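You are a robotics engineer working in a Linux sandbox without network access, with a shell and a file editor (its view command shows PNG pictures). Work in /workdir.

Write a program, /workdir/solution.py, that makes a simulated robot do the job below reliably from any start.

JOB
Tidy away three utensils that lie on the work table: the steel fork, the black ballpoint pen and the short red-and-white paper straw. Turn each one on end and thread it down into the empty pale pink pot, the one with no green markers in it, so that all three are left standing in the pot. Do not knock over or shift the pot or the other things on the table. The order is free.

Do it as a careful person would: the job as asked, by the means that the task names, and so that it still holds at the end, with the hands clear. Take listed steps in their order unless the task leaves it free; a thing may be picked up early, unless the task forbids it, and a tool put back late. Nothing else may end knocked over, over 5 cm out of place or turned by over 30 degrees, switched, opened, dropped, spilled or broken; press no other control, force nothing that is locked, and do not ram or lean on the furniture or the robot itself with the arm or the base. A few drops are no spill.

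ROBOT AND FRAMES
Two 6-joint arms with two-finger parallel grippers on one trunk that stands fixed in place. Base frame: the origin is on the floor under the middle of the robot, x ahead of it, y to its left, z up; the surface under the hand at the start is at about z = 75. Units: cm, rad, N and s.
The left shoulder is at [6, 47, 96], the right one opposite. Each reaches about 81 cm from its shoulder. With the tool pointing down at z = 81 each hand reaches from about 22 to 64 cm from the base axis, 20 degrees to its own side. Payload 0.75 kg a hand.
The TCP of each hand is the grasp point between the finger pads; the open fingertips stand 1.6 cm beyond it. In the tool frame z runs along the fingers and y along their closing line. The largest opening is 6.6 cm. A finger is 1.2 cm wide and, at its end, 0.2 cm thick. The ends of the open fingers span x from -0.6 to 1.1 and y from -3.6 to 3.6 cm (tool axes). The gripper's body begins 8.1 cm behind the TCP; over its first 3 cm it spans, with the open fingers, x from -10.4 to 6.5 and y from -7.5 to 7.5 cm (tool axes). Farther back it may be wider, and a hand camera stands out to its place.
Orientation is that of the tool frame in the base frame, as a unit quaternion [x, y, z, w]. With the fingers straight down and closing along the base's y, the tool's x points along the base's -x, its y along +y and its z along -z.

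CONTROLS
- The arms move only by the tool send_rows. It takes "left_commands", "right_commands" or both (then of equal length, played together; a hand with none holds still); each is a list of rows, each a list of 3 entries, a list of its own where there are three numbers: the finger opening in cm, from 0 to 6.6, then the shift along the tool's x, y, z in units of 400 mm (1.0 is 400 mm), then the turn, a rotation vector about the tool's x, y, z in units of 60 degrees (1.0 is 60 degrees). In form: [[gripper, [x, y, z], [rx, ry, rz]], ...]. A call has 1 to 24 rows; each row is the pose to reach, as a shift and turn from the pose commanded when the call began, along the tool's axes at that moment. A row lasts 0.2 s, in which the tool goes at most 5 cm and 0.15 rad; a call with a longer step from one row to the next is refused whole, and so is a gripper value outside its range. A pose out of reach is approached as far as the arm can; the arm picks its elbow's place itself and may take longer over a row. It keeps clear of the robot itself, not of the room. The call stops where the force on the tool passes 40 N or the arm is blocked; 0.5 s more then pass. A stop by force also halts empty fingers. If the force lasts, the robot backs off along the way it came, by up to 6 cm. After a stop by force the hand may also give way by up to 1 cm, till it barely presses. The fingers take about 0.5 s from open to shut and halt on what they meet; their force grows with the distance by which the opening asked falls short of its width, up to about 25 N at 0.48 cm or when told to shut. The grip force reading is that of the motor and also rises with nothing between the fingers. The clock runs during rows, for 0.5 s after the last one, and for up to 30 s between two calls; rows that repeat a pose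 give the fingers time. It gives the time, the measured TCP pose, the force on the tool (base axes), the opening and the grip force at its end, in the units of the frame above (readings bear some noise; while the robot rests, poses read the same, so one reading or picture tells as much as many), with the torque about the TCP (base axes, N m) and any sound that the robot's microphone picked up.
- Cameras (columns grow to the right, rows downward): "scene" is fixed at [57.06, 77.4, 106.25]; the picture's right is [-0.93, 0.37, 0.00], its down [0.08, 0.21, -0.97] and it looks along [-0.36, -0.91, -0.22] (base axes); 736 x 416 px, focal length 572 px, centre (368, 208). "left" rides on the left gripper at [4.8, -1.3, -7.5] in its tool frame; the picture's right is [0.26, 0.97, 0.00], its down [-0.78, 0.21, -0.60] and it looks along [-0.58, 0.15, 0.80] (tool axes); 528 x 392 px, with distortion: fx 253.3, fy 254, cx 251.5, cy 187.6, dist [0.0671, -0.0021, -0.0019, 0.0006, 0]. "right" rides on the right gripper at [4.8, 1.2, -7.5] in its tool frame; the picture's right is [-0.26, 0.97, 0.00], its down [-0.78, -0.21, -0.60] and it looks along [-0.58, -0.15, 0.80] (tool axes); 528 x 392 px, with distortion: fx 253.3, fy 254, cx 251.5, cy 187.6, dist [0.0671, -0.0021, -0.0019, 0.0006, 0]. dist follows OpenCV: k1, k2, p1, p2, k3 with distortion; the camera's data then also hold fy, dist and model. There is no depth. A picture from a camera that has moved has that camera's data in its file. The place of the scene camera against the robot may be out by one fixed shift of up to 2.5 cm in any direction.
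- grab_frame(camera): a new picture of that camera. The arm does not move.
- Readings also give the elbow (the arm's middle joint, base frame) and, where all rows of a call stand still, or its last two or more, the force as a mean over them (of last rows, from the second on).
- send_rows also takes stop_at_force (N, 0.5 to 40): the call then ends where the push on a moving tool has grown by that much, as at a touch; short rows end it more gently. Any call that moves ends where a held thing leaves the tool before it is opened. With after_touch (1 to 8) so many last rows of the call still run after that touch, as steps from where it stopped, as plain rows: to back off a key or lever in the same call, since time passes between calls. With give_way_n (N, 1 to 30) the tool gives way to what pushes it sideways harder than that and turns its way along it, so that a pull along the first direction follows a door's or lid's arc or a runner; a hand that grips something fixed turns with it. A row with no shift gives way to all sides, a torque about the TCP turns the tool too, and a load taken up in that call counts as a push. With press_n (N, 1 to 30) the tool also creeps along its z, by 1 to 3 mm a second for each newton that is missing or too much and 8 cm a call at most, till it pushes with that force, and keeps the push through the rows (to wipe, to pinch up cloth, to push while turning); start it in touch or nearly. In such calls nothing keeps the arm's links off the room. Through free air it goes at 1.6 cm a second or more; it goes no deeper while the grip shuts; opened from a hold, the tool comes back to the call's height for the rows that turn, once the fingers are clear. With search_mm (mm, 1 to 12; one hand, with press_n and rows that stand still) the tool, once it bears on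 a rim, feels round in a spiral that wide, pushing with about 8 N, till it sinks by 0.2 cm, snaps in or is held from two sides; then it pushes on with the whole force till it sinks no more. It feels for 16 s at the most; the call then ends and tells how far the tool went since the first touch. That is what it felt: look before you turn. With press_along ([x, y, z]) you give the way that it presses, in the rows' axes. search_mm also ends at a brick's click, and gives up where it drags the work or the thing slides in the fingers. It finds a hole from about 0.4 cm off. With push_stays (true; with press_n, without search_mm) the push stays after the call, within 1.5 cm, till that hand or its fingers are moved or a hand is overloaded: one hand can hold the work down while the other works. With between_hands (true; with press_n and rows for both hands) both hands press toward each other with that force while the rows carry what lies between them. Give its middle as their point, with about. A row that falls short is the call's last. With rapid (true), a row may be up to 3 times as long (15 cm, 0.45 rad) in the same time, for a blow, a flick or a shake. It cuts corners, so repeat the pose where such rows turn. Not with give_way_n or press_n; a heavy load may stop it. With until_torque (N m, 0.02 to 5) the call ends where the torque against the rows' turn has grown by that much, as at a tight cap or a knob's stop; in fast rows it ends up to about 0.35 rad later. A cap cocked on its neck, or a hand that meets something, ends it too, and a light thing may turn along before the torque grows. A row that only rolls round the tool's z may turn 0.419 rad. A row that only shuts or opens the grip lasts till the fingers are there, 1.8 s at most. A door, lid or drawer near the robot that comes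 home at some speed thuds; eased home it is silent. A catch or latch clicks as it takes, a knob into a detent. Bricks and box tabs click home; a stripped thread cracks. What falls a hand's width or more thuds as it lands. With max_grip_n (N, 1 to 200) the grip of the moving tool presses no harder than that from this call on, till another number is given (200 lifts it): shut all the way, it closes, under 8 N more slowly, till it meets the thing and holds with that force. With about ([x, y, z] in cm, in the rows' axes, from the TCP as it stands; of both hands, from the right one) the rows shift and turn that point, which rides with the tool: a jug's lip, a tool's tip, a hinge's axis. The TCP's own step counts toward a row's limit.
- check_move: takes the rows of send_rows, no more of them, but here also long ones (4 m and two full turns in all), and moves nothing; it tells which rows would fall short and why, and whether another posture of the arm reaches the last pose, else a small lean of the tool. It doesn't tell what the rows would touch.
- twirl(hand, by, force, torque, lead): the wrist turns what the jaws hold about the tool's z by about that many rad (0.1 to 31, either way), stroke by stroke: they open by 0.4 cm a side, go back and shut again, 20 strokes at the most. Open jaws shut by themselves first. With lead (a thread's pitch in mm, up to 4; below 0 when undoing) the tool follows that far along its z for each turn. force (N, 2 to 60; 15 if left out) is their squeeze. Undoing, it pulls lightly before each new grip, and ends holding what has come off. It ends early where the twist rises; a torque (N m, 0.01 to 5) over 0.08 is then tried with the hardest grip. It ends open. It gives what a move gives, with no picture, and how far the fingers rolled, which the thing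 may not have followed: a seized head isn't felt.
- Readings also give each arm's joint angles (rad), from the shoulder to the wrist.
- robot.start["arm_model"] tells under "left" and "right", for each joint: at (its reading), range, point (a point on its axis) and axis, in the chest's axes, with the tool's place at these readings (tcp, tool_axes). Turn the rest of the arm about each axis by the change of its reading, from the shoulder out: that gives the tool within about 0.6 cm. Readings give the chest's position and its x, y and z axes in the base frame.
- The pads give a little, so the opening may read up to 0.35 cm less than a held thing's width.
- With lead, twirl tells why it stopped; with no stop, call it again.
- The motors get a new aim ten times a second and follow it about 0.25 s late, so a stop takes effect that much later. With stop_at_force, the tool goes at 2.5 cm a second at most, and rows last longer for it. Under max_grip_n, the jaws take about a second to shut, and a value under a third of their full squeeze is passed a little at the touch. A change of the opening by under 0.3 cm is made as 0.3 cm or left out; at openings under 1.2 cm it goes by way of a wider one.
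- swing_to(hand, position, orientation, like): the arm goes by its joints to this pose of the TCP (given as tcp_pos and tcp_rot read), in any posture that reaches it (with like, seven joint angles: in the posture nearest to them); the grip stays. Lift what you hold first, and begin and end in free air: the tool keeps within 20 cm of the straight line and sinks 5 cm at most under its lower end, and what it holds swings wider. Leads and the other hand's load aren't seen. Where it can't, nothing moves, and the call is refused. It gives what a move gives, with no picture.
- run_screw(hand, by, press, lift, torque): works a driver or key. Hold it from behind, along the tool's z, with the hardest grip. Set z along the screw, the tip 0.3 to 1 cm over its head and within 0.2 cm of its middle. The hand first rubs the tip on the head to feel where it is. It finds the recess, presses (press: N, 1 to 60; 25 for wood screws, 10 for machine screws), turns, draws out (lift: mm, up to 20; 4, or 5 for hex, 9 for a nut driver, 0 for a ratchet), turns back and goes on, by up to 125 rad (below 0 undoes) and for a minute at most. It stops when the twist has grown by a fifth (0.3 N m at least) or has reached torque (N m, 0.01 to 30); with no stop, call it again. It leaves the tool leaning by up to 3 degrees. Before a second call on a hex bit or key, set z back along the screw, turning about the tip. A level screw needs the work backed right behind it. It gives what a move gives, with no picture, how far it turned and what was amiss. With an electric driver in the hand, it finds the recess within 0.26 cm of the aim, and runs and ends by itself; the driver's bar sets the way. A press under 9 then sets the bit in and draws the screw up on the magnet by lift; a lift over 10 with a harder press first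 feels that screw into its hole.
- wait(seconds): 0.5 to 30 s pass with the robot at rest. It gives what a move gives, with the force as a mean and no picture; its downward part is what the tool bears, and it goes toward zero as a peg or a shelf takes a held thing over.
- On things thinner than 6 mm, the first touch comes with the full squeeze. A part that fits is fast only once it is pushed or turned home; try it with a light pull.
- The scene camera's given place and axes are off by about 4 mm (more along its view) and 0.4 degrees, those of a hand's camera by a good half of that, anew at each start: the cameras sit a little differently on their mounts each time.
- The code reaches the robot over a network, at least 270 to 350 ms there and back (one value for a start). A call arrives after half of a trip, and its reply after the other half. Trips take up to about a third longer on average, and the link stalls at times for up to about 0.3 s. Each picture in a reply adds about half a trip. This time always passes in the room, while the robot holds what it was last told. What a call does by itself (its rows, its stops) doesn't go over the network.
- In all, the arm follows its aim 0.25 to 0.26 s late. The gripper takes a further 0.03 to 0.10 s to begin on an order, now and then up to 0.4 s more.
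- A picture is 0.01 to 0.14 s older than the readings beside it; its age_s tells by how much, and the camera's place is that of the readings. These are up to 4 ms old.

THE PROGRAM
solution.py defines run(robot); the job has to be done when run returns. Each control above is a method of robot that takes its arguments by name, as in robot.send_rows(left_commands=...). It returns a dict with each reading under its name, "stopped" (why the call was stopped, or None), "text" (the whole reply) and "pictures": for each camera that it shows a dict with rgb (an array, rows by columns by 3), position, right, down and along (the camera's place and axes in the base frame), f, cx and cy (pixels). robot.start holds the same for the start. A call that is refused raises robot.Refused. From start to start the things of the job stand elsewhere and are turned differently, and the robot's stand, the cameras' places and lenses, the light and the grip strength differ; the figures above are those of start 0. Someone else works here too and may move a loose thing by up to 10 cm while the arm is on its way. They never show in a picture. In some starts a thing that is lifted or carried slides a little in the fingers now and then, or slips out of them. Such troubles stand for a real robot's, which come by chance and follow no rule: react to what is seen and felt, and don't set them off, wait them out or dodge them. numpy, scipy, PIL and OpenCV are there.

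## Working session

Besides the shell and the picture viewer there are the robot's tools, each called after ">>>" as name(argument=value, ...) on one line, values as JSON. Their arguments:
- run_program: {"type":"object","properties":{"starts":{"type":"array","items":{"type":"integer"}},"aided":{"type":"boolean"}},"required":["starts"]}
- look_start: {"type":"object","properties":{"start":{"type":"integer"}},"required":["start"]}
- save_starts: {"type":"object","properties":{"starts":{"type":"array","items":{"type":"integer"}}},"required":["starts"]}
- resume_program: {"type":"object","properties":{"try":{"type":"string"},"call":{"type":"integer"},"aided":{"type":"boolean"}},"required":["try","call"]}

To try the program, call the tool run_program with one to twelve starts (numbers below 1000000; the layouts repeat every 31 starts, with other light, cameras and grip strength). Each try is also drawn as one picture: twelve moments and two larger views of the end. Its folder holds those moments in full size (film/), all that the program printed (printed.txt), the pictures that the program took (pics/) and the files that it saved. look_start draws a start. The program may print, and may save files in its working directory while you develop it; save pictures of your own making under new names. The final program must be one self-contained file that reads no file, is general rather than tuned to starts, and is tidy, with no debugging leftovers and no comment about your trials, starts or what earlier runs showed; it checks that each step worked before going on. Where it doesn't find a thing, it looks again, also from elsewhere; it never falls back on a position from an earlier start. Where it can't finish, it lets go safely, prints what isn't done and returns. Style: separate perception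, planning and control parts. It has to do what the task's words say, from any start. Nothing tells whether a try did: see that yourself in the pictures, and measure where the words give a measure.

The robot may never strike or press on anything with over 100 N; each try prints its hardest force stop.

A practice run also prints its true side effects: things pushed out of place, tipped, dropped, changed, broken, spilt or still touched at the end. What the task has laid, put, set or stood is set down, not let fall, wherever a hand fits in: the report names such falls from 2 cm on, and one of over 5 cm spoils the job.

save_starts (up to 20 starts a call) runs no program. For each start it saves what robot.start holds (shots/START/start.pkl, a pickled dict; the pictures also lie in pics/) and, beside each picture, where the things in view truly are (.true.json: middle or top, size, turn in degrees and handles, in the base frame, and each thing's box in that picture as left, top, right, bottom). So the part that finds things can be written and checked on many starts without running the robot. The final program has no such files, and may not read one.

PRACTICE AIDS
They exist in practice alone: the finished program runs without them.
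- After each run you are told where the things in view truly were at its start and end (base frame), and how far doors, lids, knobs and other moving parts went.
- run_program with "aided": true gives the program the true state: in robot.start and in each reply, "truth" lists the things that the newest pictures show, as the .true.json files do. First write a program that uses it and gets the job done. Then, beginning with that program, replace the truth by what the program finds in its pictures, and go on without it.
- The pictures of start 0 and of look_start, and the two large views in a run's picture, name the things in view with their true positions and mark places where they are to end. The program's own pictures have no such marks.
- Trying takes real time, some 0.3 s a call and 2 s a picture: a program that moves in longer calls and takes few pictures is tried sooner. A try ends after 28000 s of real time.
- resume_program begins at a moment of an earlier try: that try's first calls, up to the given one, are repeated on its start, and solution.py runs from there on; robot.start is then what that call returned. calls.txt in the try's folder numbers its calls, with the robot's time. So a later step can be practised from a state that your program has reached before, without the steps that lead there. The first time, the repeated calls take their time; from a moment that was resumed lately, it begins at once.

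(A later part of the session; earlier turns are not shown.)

View /workdir/v/sc0.png

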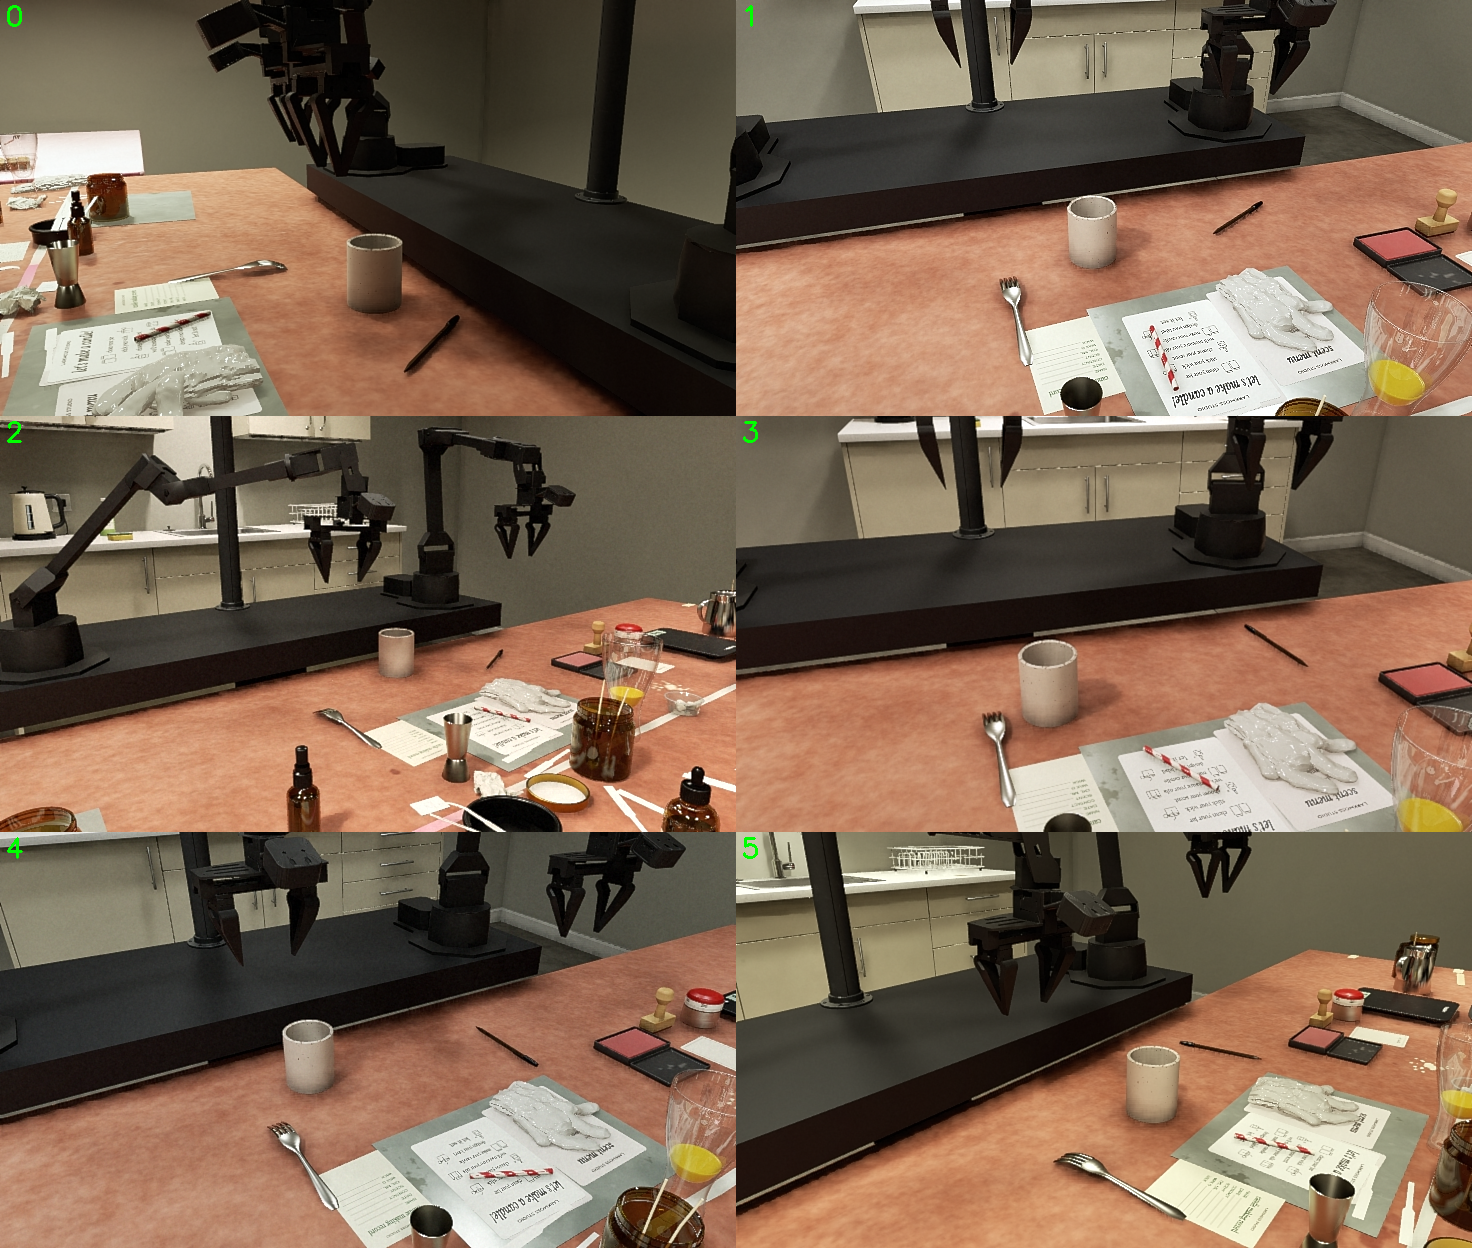

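View /workdir/v/sc6.png

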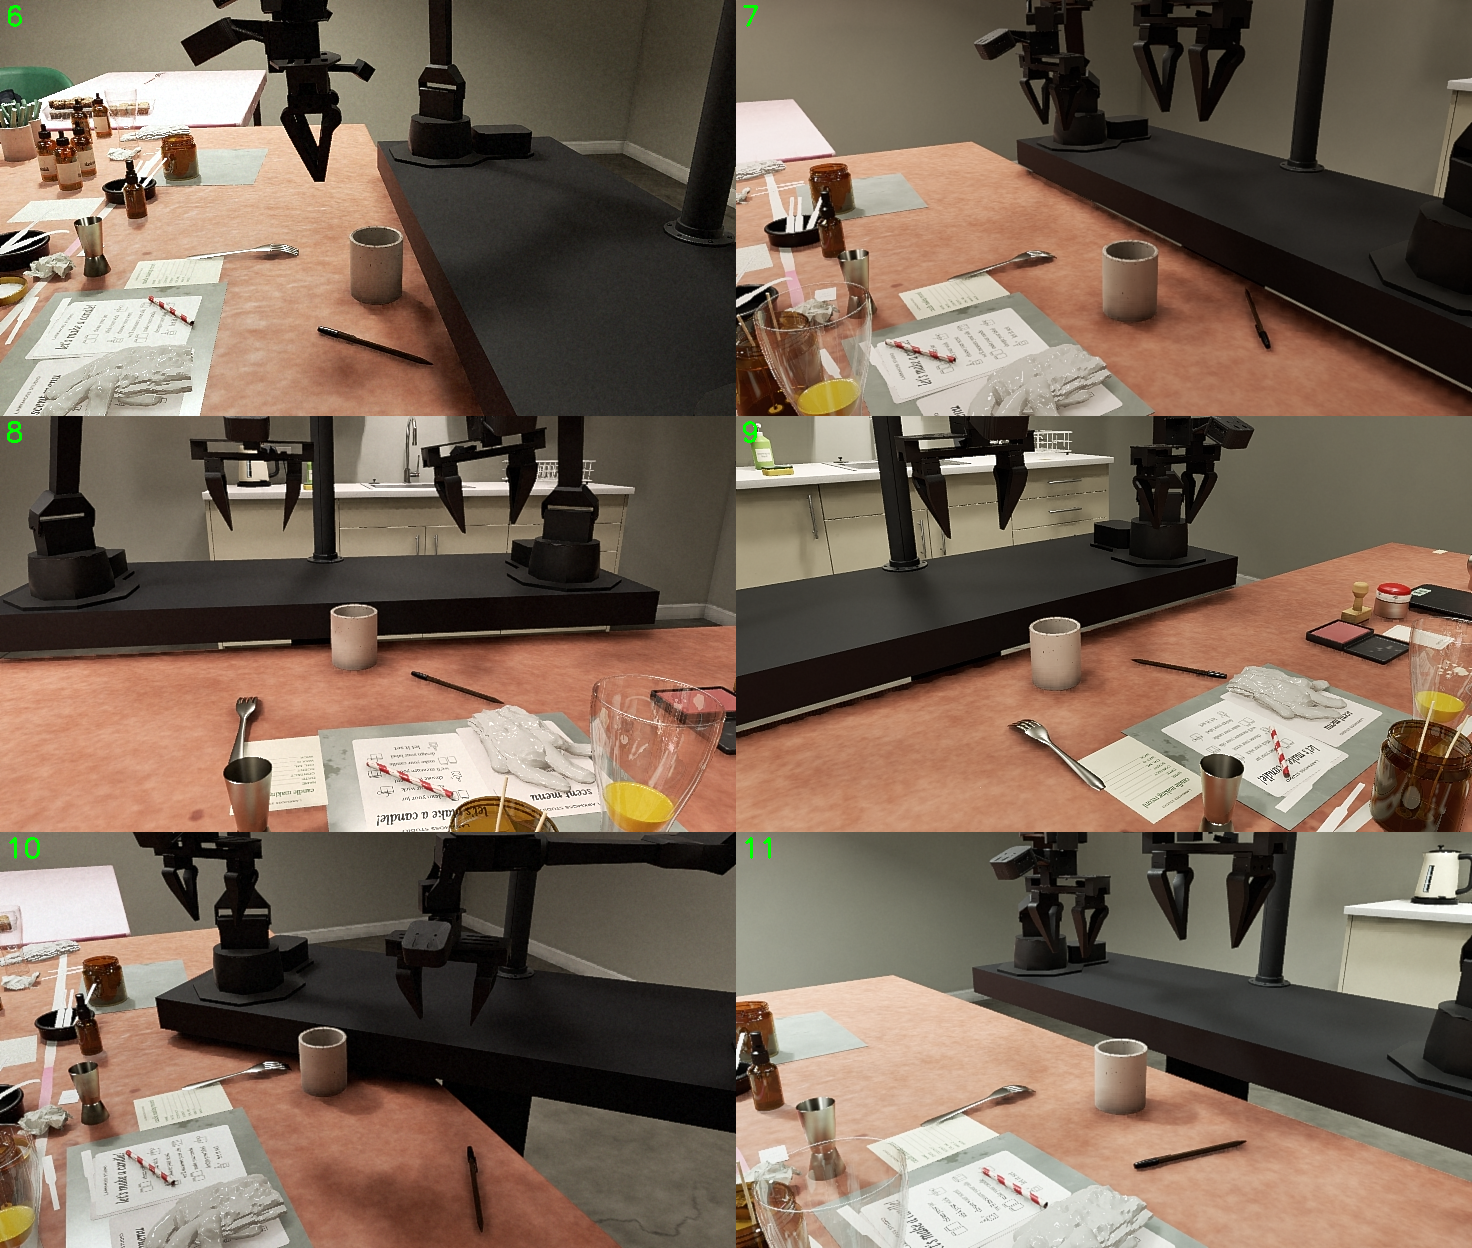

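View /workdir/v/sc12.png

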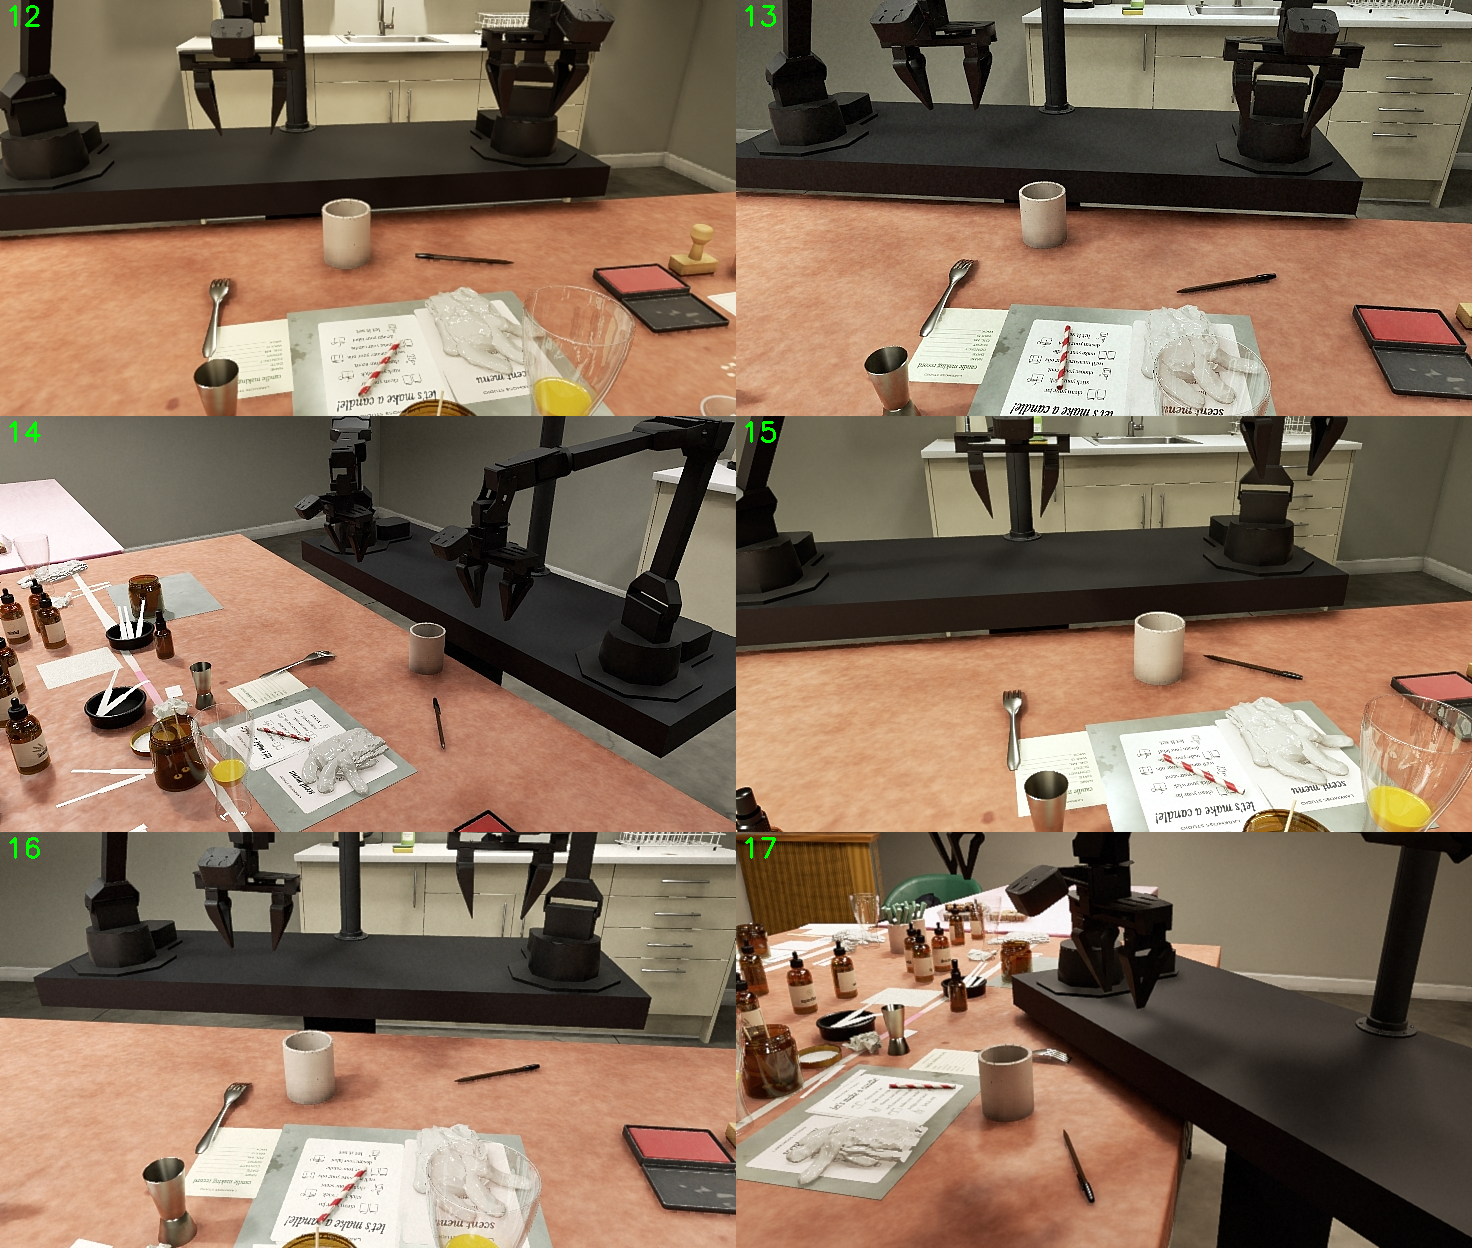

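View /workdir/v/sc18.png

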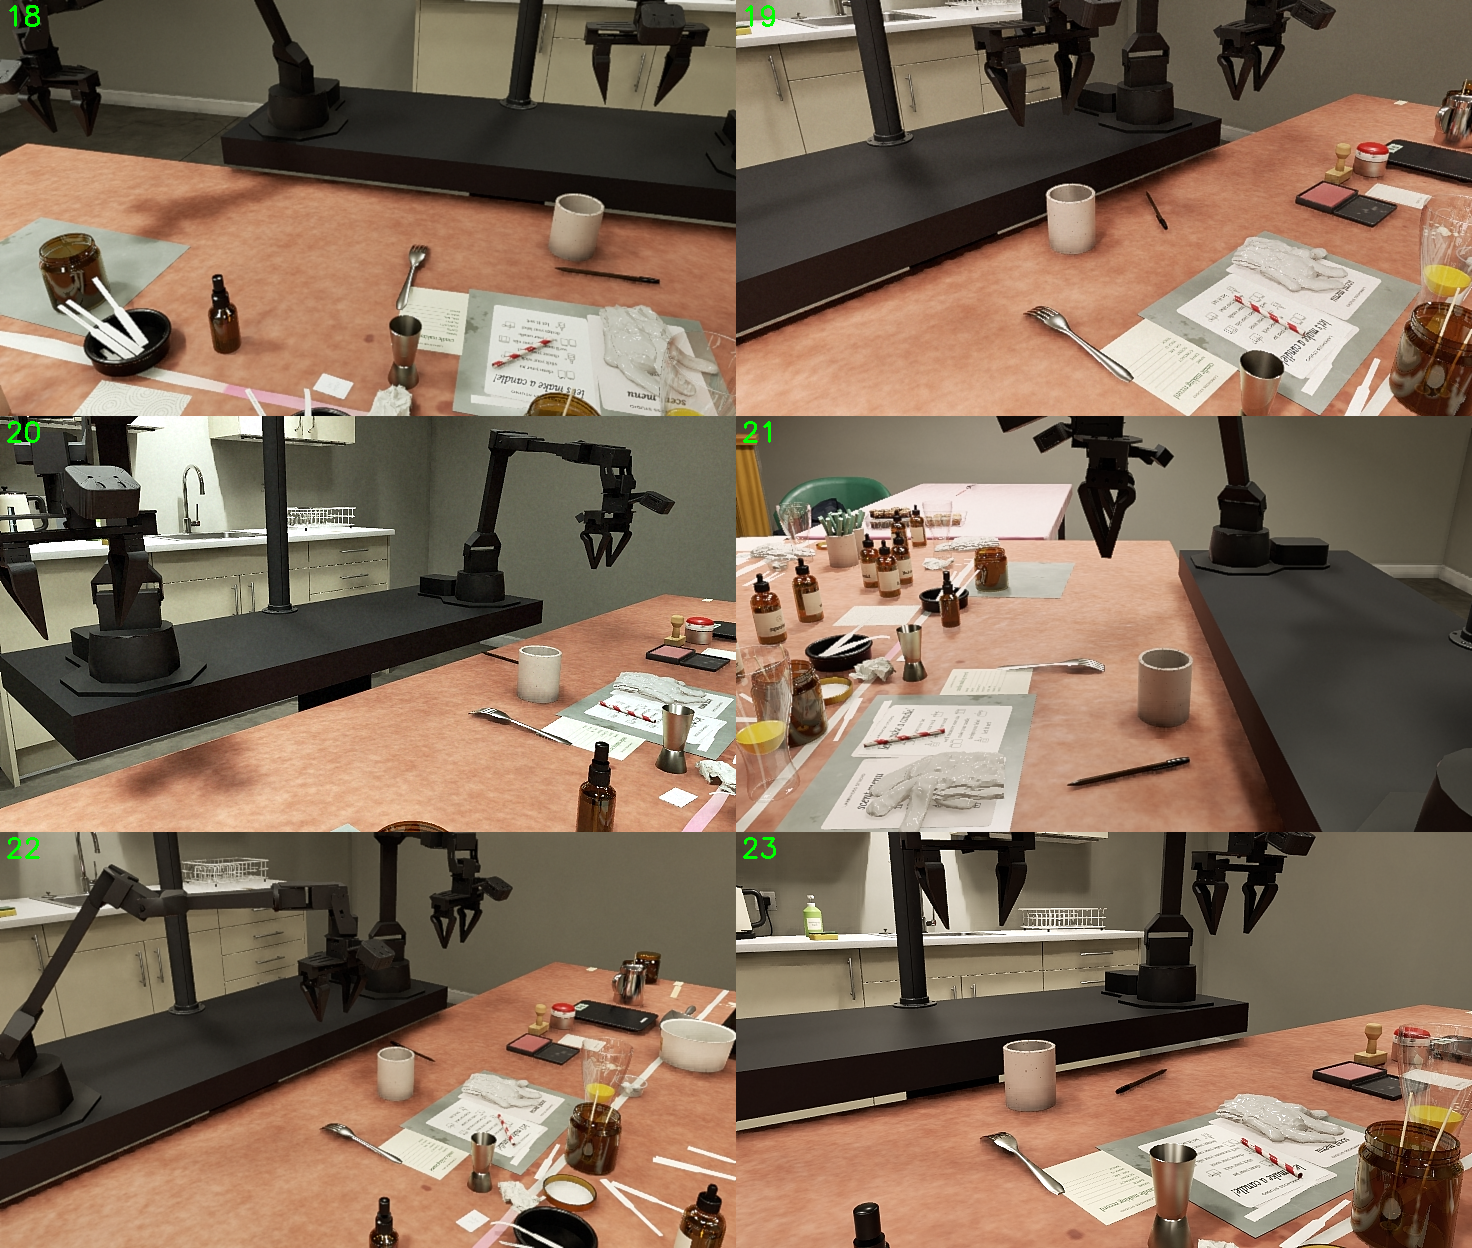

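View /workdir/v/sc24.png

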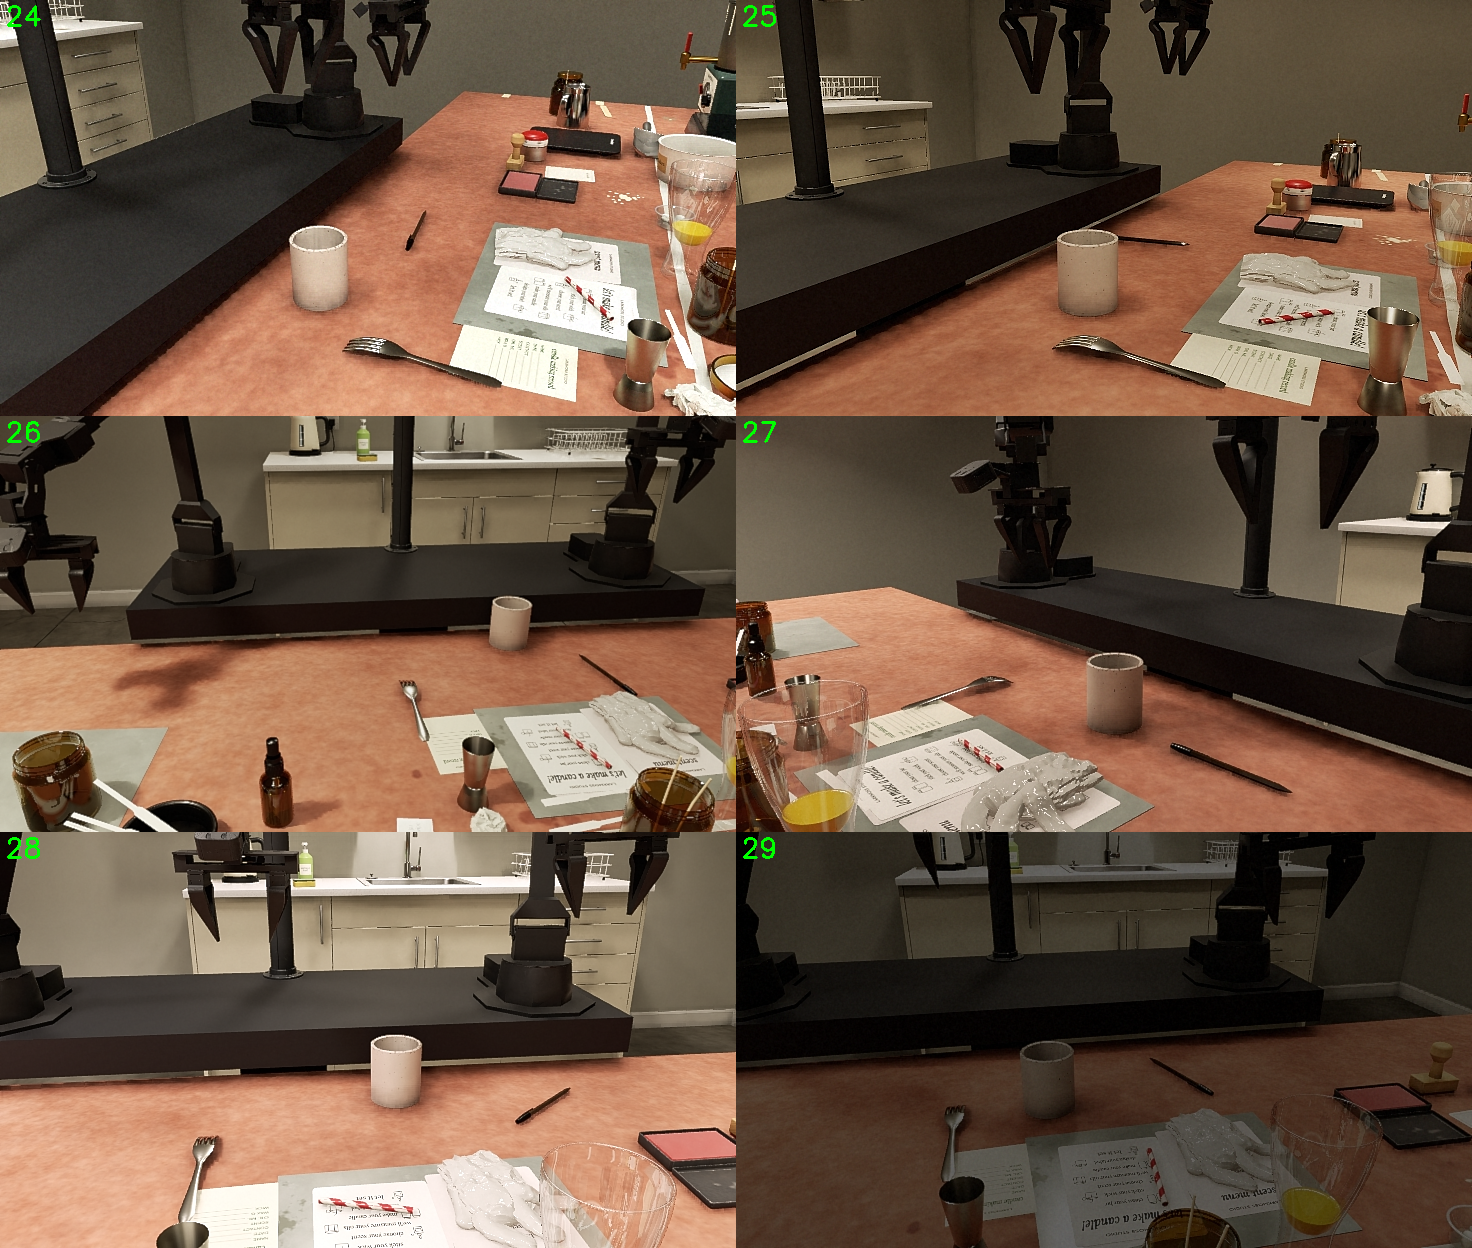

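```bash
cd /workdir; mkdir -p exp; cat > exp/e1.py <<'E'
import numpy as np, time, pickle, os
from scipy.spatial.transform import Rotation as Rot
def run(robot):
    print(os.getcwd(), os.listdir('.'))
    print([a for a in dir(robot) if not a.startswith('_')])
    log=[]
    def rec(tag,r,t0):
        print(tag,'real',round(time.time()-t0,2),'clock',r.get('clock'),r.get('stopped'),list(r.get('pictures',{}).keys()),r.get('left_tcp_pos'),r.get('left_tcp_rot'),r.get('left_finger_gap'),r.get('left_gripper_force'),r.get('left_contact_force'))
        log.append((tag,{k:(v if k!='pictures' else {c:dict(p) for c,p in v.items()}) for k,v in r.items()}))
    t=time.time(); r=robot.grab_frame(camera='left'); rec('grab',r,t); print(r['text']); print(r.keys()); print(r.get('truth'))
    t=time.time(); r=robot.send_rows(left_commands=[[0.8,[0,0,0],[0,0,0]]]*4); rec('close',r,t); print(r['text'])
    t=time.time(); r=robot.grab_frame(camera='left'); rec('grab',r,t)
    t=time.time(); r=robot.send_rows(left_commands=[[2.5,[0,0,0.02*k],[0,0,0]] for k in range(1,11)]); rec('down',r,t)
    t=time.time(); r=robot.grab_frame(camera='left'); rec('grab',r,t)
    t=time.time(); r=robot.check_move(left_commands=[[2.5,[-1,0,0],[0,0,0]]]); print(r)
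    t=time.time(); r=robot.wait(seconds=1); rec('wait',r,t); print(r['text'])
    t=time.time(); r=robot.swing_to(hand='left',position=[35,25,92],orientation=[0,1,0,0]); rec('swing',r,t); print(r['text'])
    t=time.time(); r=robot.grab_frame(camera='scene'); rec('grab',r,t)
    pickle.dump(log,open('log.pkl','wb'))
E
cp exp/e1.py solution.py
```

```text
(no output)
```

>>> run_program(starts=[2], aided=true)

```text
start 2: the program ran to its end; ended at 10 s after 9 calls; force stops 0; side effects: none; picture: runs/003_start2/film.png
truly, at the start (base frame, cm): fork middle [45.1, -8.5, 75.8], turned 0.0 degrees; pot top [27.0, 16.5, 75.7], turned 3.0 degrees; ballpoint pen middle [34.1, 39.7, 75.4], turned -61.0 degrees; paper straw middle [57.0, 15.8, 75.6], turned 16.0 degrees; ink pad middle [51.0, 52.5, 75.8], turned -90.0 degrees; pen pot middle [27.0, 16.5, 79.4], turned 3.0 degrees; record card middle [54.8, -3.6, 75.1], turned -88.0 degrees; rubber stamp middle [44.5, 63.5, 78.9], turned -90.0 degrees; used glove middle [54.1, 24.8, 76.4]; instruction card middle [58.5, 11.3, 75.2], turned -90.0 degrees; scent menu middle [59.0, 12.0, 75.1], turned -91.0 degrees; scent menu middle [57.0, 24.7, 75.1], turned -88.0 degrees; dial middle [47.0, 72.5, 79.8], turned to 0.0 degrees (shut 0.0, open 355.0); jigger middle [67.3, -5.2, 79.3], turned -90.0 degrees; gift card middle [56.0, 64.5, 75.0], turned -86.0 degrees; metal sheet middle [58.3, 17.4, 75.0], turned -89.0 degrees
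truly, at the end (base frame, cm): fork middle [45.1, -8.5, 75.8], turned 0.0 degrees; pot top [27.0, 16.5, 75.7], turned 3.0 degrees; ballpoint pen middle [34.1, 39.7, 75.4], turned -61.0 degrees; paper straw middle [57.0, 15.8, 75.6], turned 16.0 degrees; pen pot middle [27.0, 16.5, 79.4], turned 3.0 degrees; used glove middle [54.1, 24.8, 76.4]; scent menu middle [57.0, 24.7, 75.1], turned -88.0 degrees; metal sheet middle [58.3, 17.4, 75.0], turned -89.0 degrees; record card middle [54.8, -3.6, 75.1], turned -88.0 degrees; instruction card middle [58.5, 11.3, 75.2], turned -90.0 degrees; scent menu middle [59.0, 12.0, 75.1], turned -91.0 degrees; ink pad middle [51.0, 52.5, 75.8], turned -90.0 degrees; jigger middle [67.3, -5.2, 79.3], turned -90.0 degrees; mixing glass middle [74.1, 24.6, 83.2], turned -90.0 degrees; scent strip middle [68.2, 9.1, 75.2], turned 95.0 degrees; rubber stamp middle [44.5, 63.5, 78.9], turned -90.0 degrees
truly, parts that move: dial turns from 0 (shut) to 355 (open) degrees: 0 at the start, 0 to 0 on the way, 0 at the end
'name': 'dial', 'centre': [47.0, 72.5, 79.8], 'moves': 'turns', 'axis': [0.0, 0.0, -1.0], 'pivot': [47.0, 72.5, 78.9], 'now': 0.0, 'shut_open': [0.0, 355.0]}, {'name': 'kitchen timer', 'centre': [47.0, 72.5, 76.7], 'size': [6.2, 6.2, 3.4], 'yaw': -90.0, 'tilt': 0, 'foot_top_z': [75.0, 78.4]}, {'name': 'instruction card', 'centre': [58.5, 11.3, 75.2], 'size': [13.0, 17.8, 0.0], 'yaw': -90.0, 'tilt': 0, 'foot_top_z': [75.1, 75.2]}, {'name': 'scent menu', 'centre': [59.0, 12.0, 75.1], 'size': [12.7, 17.8, 0.0], 'yaw': -91.0, 'tilt': 0, 'foot_top_z': [75.1, 75.2]}, {'name': 'metal sheet', 'centre': [58.3, 17.4, 75.0], 'size': [32.5, 24.5, 0.1], 'yaw': -89.0, 'tilt': 0, 'foot_top_z': [75.0, 75.1]}], 'pictures': {}}
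wait real 0.59 clock 8.2 None [] [37.57, 42.88, 92.84] [0.002, 1.0, 0.001, 0.002] 2.51 0.0 [-2.7, -0.5, 3.9]
clock: 8.2
left_tcp_pos: [37.57, 42.88, 92.84]
left_tcp_rot: [0.002, 1.0, 0.001, 0.002]
left_contact_force: [-2.7, -0.5, 3.9]
left_mean force: [-1.34, 0.03, 5.24]
left_torque: [0.02, 0.19, 0.01]
left_finger_gap: 2.51
left_gripper_force: 0.0
left_joint angles: [0.131, -0.035, 0.0, 2.068, -0.002, 1.105, 0.127]
left_elbow: [10.93, 46.4, 126.21]
right_tcp_pos: [35.31, -1.85, 99.18]
right_tcp_rot: [-0.001, 1.0, -0.007, -0.004]
right_contact_force: [2.8, 4.9, 1.5]
right_mean force: [2.68, 4.31, 1.84]
right_torque: [-0.09, 0.1, 0.0]
right_finger_gap: 6.6
right_gripper_force: 0.1
right_joint angles: [0.995, 0.737, 0.0, 0.668, 0.002, 1.752, 0.991]
right_elbow: [19.4, -26.4, 114.2]
chest position: [0.01, -0.01, 96.01]
chest axes: [[1.0, 0.0, 0.0], [0.0, 1.0, 0.0], [0.0, 0.0, 1.0]]
swing real 0.63 clock 9.8 None [] [34.78, 25.38, 91.65] [0.001, 1.0, 0.002, -0.002] 2.51 0.1 [-10.5, 7.8, -1.7]
clock: 9.8
left_tcp_pos: [34.78, 25.38, 91.65]
left_tcp_rot: [0.001, 1.0, 0.002, -0.002]
left_contact_force: [-10.5, 7.8, -1.7]
left_torque: [-0.16, -0.3, -0.04]
left_finger_gap: 2.51
left_gripper_force: 0.1
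left_joint angles: [0.646, 0.113, 0.0, 1.923, -0.002, 1.11, 0.642]
left_elbow: [13.4, 41.41, 125.11]
right_tcp_pos: [35.31, -1.86, 99.18]
right_tcp_rot: [-0.001, 1.0, -0.007, -0.004]
right_contact_force: [2.5, 4.6, 2.5]
right_torque: [-0.12, 0.14, 0.0]
right_finger_gap: 6.6
right_gripper_force: 0.1
right_joint angles: [0.995, 0.737, 0.0, 0.668, 0.002, 1.752, 0.991]
right_elbow: [19.4, -26.4, 114.2]
chest position: [0.01, -0.01, 96.01]
chest axes: [[1.0, 0.0, 0.0], [0.0, 1.0, 0.0], [0.0, 0.0, 1.0]]
grab real 0.52 clock None None ['scene'] None None None None None
```

```bash
cd /workdir; ls -R runs | head -40; cut -c1-420 runs/003_start2/printed.txt | head -60 | grep -v -E "^(right_|chest|left_(torque|elbow))"; cat runs/003_start2/calls.txt | cut -c1-200
```

```text
runs:
003_start2

runs/003_start2:
calls.txt
film
film.png
log.pkl
pics
printed.txt
solution.py

runs/003_start2/film:
00_0s.png
01_0s.png
02_6s.png
03_6s.png
04_6s.png
05_6s.png
06_10s.png
07_10s.png
08_10s.png
09_10s.png
10_10s.png
11_10s.png

runs/003_start2/pics:
000_left.json
000_left.png
000_right.json
000_right.png
000_scene.json
000_scene.png
001_left.json
001_left.png
003_left.json
003_left.png
006_left.json
006_left.png
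010_scene.json
/workdir/runs/003_start2 ['.link', 'solution.py', 'printed.txt', 'pics']
['Refused', 'start']
grab real 0.48 clock None None ['left'] None None None None None
taken
dict_keys(['stopped', 'text', 'taken', 'truth', 'pictures'])
[{'name': 'fork', 'centre': [45.1, -8.5, 75.8], 'size': [18.2, 2.6, 1.5], 'yaw': 0.0, 'tilt': 0, 'foot_top_z': [75.0, 76.5]}, {'name': 'pot', 'top': [27.0, 16.5, 75.7], 'size': [5.0, 5.0], 'yaw': 3.0}, {'name': 'ballpoint pen', 'centre': [34.1, 39.7, 75.4], 'size': [15.5, 0.8, 0.9], 'yaw': -61.0, 'tilt': 0, 'foot_top_z': [75.0, 75.9]}, {'name': 'paper straw', 'centre': [57.0, 15.8, 75.6], 'size': [10.2, 0.7, 0.7], 'y
close real 0.52 clock 2.3 None [] [37.45, 42.87, 100.43] [0.002, 1.0, 0.002, -0.003] 0.73 0.1 [1.6, -0.7, 1.5]
clock: 2.3
left_tcp_pos: [37.45, 42.87, 100.43]
left_tcp_rot: [0.002, 1.0, 0.002, -0.003]
left_contact_force: [1.6, -0.7, 1.5]
left_mean force: [2.15, -0.82, 1.32]
left_finger_gap: 0.73
left_gripper_force: 0.1
left_joint angles: [0.133, -0.115, 0.0, 1.888, -0.002, 1.375, 0.129]
left joints allow a turn about the tool's z of: [3.142, -2.793]
grab real 0.42 clock None None ['left'] None None None None None
down real 0.93 clock 5.6 None [] [37.6, 42.87, 92.97] [0.002, 1.0, 0.001, 0.004] 2.51 0.0 [1.0, 0.4, 6.1]
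grab real 0.6 clock None None ['left'] None None None None None
{'stopped': None, 'text': 'left hand would fall short: row 1 (row 1: the arm is stretched; short by 13.4 cm and 0.0 rad; no clear posture reaches the last pose from here)', 'left hand would fall short': 'row 1 (row 1: the arm is stretched; short by 13.4 cm and 0.0 rad; no clear posture reaches the last pose from here)', 'truth': [{'name': 'fork', 'centre': [45.1, -8.5, 75.8], 'size': [18.2, 2.6, 1.5], 'yaw': 0.0, 'ti
wait real 0.59 clock 8.2 None [] [37.57, 42.88, 92.84] [0.002, 1.0, 0.001, 0.002] 2.51 0.0 [-2.7, -0.5, 3.9]
clock: 8.2
left_tcp_pos: [37.57, 42.88, 92.84]
left_tcp_rot: [0.002, 1.0, 0.001, 0.002]
left_contact_force: [-2.7, -0.5, 3.9]
left_mean force: [-1.34, 0.03, 5.24]
left_finger_gap: 2.51
left_gripper_force: 0.0
left_joint angles: [0.131, -0.035, 0.0, 2.068, -0.002, 1.105, 0.127]
swing real 0.63 clock 9.8 None [] [34.78, 25.38, 91.65] [0.001, 1.0, 0.002, -0.002] 2.51 0.1 [-10.5, 7.8, -1.7]
clock: 9.8
left_tcp_pos: [34.78, 25.38, 91.65]
left_tcp_rot: [0.001, 1.0, 0.002, -0.002]
left_contact_force: [-10.5, 7.8, -1.7]
1 0.2 s grab_frame
2 2.3 s send_rows
3 2.6 s grab_frame
4 5.6 s send_rows
5 5.9 s grab_frame
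6 6.4 s check_move
7 8.2 s wait
8 9.8 s swing_to
9 10.1 s grab_frame
```

```bash
cd /workdir; python3 -c "
import cv2,numpy as np
p='runs/003_start2/pics/'
ims=[cv2.imread(p+n) for n in ['001_left.png','003_left.png','006_left.png']]
ims=[(255*(i/255.)**0.6).astype(np.uint8) for i in ims]
cv2.imwrite('v/a.png',np.hstack(ims))
"; grep -E "joints allow|^[a-z_ ]+:" runs/003_start2/printed.txt | cut -d: -f1 | sort | uniq -c
```

```text
      3 chest axes
      3 chest position
      3 clock
      1 left joints allow a turn about the tool's z of
      3 left_contact_force
      3 left_elbow
      3 left_finger_gap
      3 left_gripper_force
      3 left_joint angles
      2 left_mean force
      3 left_tcp_pos
      3 left_tcp_rot
      3 left_torque
      3 right_contact_force
      3 right_elbow
      3 right_finger_gap
      3 right_gripper_force
      3 right_joint angles
      2 right_mean force
      3 right_tcp_pos
      3 right_tcp_rot
      3 right_torque
```

View /workdir/v/a.png

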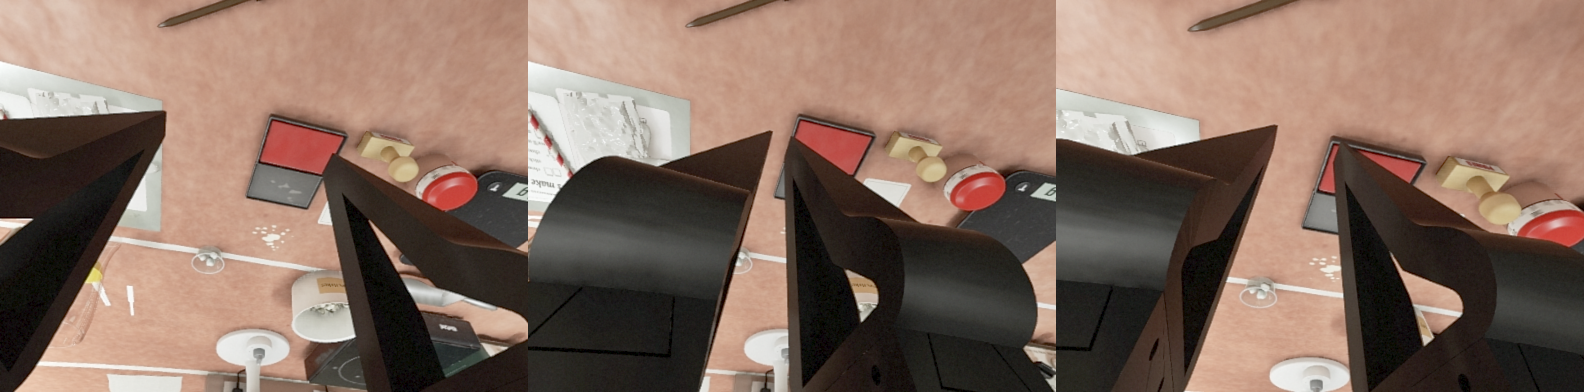

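```bash
cd /workdir; python3 -c "
import cv2,numpy as np
for s in range(31):
    o=[]
    for c in ['scene','left','right']:
        im=cv2.imread(f'shots/{s}/pics/000_{c}.png').astype(np.float32)
        r=im[10:60,150:380] if c!='scene' else im[300:400,200:500]
        g=r.mean(2)
        o.append('%s %s n%.1f t%.1f'%(c,np.median(r.reshape(-1,3),0)[::-1].astype(int),np.median(np.abs(g-cv2.GaussianBlur(g,(0,0),1)))*1.48,np.median(np.abs(cv2.GaussianBlur(g,(0,0),1.5)-cv2.GaussianBlur(g,(0,0),6)))*1.48))
    print(s,' | '.join(o))
ims=[]
for s,c in [(29,'left'),(29,'right'),(0,'right'),(25,'left'),(28,'left'),(10,'left')]:
    im=cv2.imread(f'shots/{s}/pics/000_{c}.png')
    ims.append(im)
cv2.imwrite('v/a.png',np.vstack([np.hstack(ims[:3]),np.hstack(ims[3:])]))
"; python3 -c "
import json
for s in range(0,31,3):
    for c in ['left','right']:
        j=json.load(open(f'/workdir/shots/{s}/pics/000_{c}.json')); print(s,c,j['f'],j['fy'],j['cx'],j['cy'],j['dist'],end=' | ')
    print(list(json.load(open(f'/workdir/shots/{s}/pics/000_scene.json')).keys())[4:])
"
```

```text
0 scene [163 110  80] n1.4 t4.2 | left [170 108  74] n0.7 t2.1 | right [209 142 105] n0.6 t2.6
1 scene [211 184 171] n2.0 t7.8 | left [198 140 107] n1.1 t2.5 | right [198 133  99] n1.0 t3.1
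2 scene [213 149 112] n3.0 t6.5 | left [158 107  84] n0.8 t2.4 | right [212 144 112] n1.2 t3.0
3 scene [194 153 137] n1.9 t6.5 | left [186 122  93] n0.7 t2.8 | right [184 123  92] n1.6 t3.1
4 scene [187 144 119] n2.2 t5.1 | left [156 106  85] n1.1 t2.7 | right [188 134 111] n1.0 t3.0
5 scene [205 143 103] n1.5 t4.1 | left [173 116  86] n0.8 t2.6 | right [183 129  98] n0.7 t2.0
6 scene [168 113  88] n2.3 t4.5 | left [185 120  89] n1.2 t3.3 | right [204 149 115] n1.0 t3.1
7 scene [174 125  98] n1.5 t5.5 | left [174 119  92] n1.7 t3.2 | right [206 148 113] n0.8 t2.3
8 scene [212 190 177] n2.5 t10.6 | left [189 125  99] n1.4 t3.0 | right [202 145 119] n1.0 t3.0
9 scene [189 136 105] n1.7 t5.0 | left [143  99  77] n0.6 t2.2 | right [189 130 100] n0.9 t2.6
10 scene [149 101  80] n1.9 t4.1 | left [161  99  76] n0.6 t2.2 | right [151 101  78] n1.2 t2.9
11 scene [206 176 165] n1.7 t6.7 | left [213 171 144] n1.8 t3.5 | right [207 170 143] n1.3 t3.2
12 scene [218 213 194] n1.8 t9.0 | left [183 129  95] n0.9 t2.4 | right [203 155 118] n1.2 t2.7
13 scene [211 213 201] n3.7 t10.3 | left [191 129  98] n2.1 t6.2 | right [200 140 109] n0.9 t2.6
14 scene [186 142 116] n3.4 t7.7 | left [192 138 109] n0.8 t2.8 | right [195 145 116] n0.8 t2.6
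15 scene [223 209 194] n1.8 t9.1 | left [197 138 100] n1.2 t3.2 | right [213 152 109] n0.7 t2.7
16 scene [232 227 216] n2.8 t8.5 | left [204 155 126] n1.1 t4.1 | right [216 165 135] n1.6 t3.3
17 scene [174 111  82] n1.2 t4.3 | left [200 128  91] n1.5 t2.8 | right [232 184 146] n0.7 t3.8
18 scene [187 137 104] n1.6 t7.7 | left [159 104  76] n1.8 t4.6 | right [204 143 107] n1.5 t2.6
19 scene [210 160 127] n2.0 t4.4 | left [191 131  97] n1.4 t2.1 | right [202 152 120] n0.8 t2.8
20 scene [220 169 133] n3.4 t3.8 | left [172 115  87] n0.7 t2.1 | right [198 148 116] n0.9 t3.3
21 scene [190 148 122] n1.4 t5.2 | left [213 163 128] n1.0 t3.3 | right [180 148 124] n0.6 t2.0
22 scene [199 144 107] n2.0 t4.2 | left [183 124  94] n1.7 t2.8 | right [200 143 108] n0.7 t2.5
23 scene [204 146 115] n2.2 t6.5 | left [174 118  90] n1.2 t2.2 | right [184 121  91] n1.0 t2.7
24 scene [208 140 107] n2.5 t4.9 | left [199 130  98] n0.8 t3.4 | right [181 120  92] n1.1 t5.3
25 scene [164 102  70] n2.2 t4.2 | left [182 110  74] n0.8 t2.7 | right [185 130 102] n1.2 t4.5
26 scene [192 132  95] n1.6 t4.5 | left [187 119  86] n1.0 t2.8 | right [208 145 108] n0.8 t2.9
27 scene [171 115  88] n2.3 t6.5 | left [178 115  88] n0.6 t2.1 | right [199 138 109] n0.6 t2.4
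28 scene [224 204 192] n1.8 t5.9 | left [205 147 111] n1.2 t2.4 | right [208 154 121] n0.8 t2.5
29 scene [83 80 74] n1.8 t4.7 | left [181 125  90] n1.5 t3.4 | right [203 140 107] n0.9 t2.6
30 scene [195 151 115] n1.4 t5.0 | left [147  95  68] n1.5 t3.5 | right [223 186 150] n0.8 t4.1
0 left 253.3 254.0 251.5 187.6 [0.0671, -0.0021, -0.0019, 0.0006, 0] | 0 right 253.3 254.0 251.5 187.6 [0.0671, -0.0021, -0.0019, 0.0006, 0] | ['f', 'cx', 'cy', 'age_s']
3 left 253.3 254.0 251.5 187.6 [0.0671, -0.0021, -0.0019, 0.0006, 0] | 3 right 253.3 254.0 251.5 187.6 [0.0671, -0.0021, -0.0019, 0.0006, 0] | ['f', 'cx', 'cy', 'age_s']
6 left 253.3 254.0 251.5 187.6 [0.0671, -0.0021, -0.0019, 0.0006, 0] | 6 right 253.3 254.0 251.5 187.6 [0.0671, -0.0021, -0.0019, 0.0006, 0] | ['f', 'cx', 'cy', 'age_s']
9 left 253.3 254.0 251.5 187.6 [0.0671, -0.0021, -0.0019, 0.0006, 0] | 9 right 253.3 254.0 251.5 187.6 [0.0671, -0.0021, -0.0019, 0.0006, 0] | ['f', 'cx', 'cy', 'age_s']
12 left 253.3 254.0 251.5 187.6 [0.0671, -0.0021, -0.0019, 0.0006, 0] | 12 right 253.3 254.0 251.5 187.6 [0.0671, -0.0021, -0.0019, 0.0006, 0] | ['f', 'cx', 'cy', 'age_s']
15 left 253.3 254.0 251.5 187.6 [0.0671, -0.0021, -0.0019, 0.0006, 0] | 15 right 253.3 254.0 251.5 187.6 [0.0671, -0.0021, -0.0019, 0.0006, 0] | ['f', 'cx', 'cy', 'age_s']
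18 left 253.3 254.0 251.5 187.6 [0.0671, -0.0021, -0.0019, 0.0006, 0] | 18 right 253.3 254.0 251.5 187.6 [0.0671, -0.0021, -0.0019, 0.0006, 0] | ['f', 'cx', 'cy', 'age_s']
21 left 253.3 254.0 251.5 187.6 [0.0671, -0.0021, -0.0019, 0.0006, 0] | 21 right 253.3 254.0 251.5 187.6 [0.0671, -0.0021, -0.0019, 0.0006, 0] | ['f', 'cx', 'cy', 'age_s']
24 left 253.3 254.0 251.5 187.6 [0.0671, -0.0021, -0.0019, 0.0006, 0] | 24 right 253.3 254.0 251.5 187.6 [0.0671, -0.0021, -0.0019, 0.0006, 0] | ['f', 'cx', 'cy', 'age_s']
27 left 253.3 254.0 251.5 187.6 [0.0671, -0.0021, -0.0019, 0.0006, 0] | 27 right 253.3 254.0 251.5 187.6 [0.0671, -0.0021, -0.0019, 0.0006, 0] | ['f', 'cx', 'cy', 'age_s']
30 left 253.3 254.0 251.5 187.6 [0.0671, -0.0021, -0.0019, 0.0006, 0] | 30 right 253.3 254.0 251.5 187.6 [0.0671, -0.0021, -0.0019, 0.0006, 0] | ['f', 'cx', 'cy', 'age_s']
```

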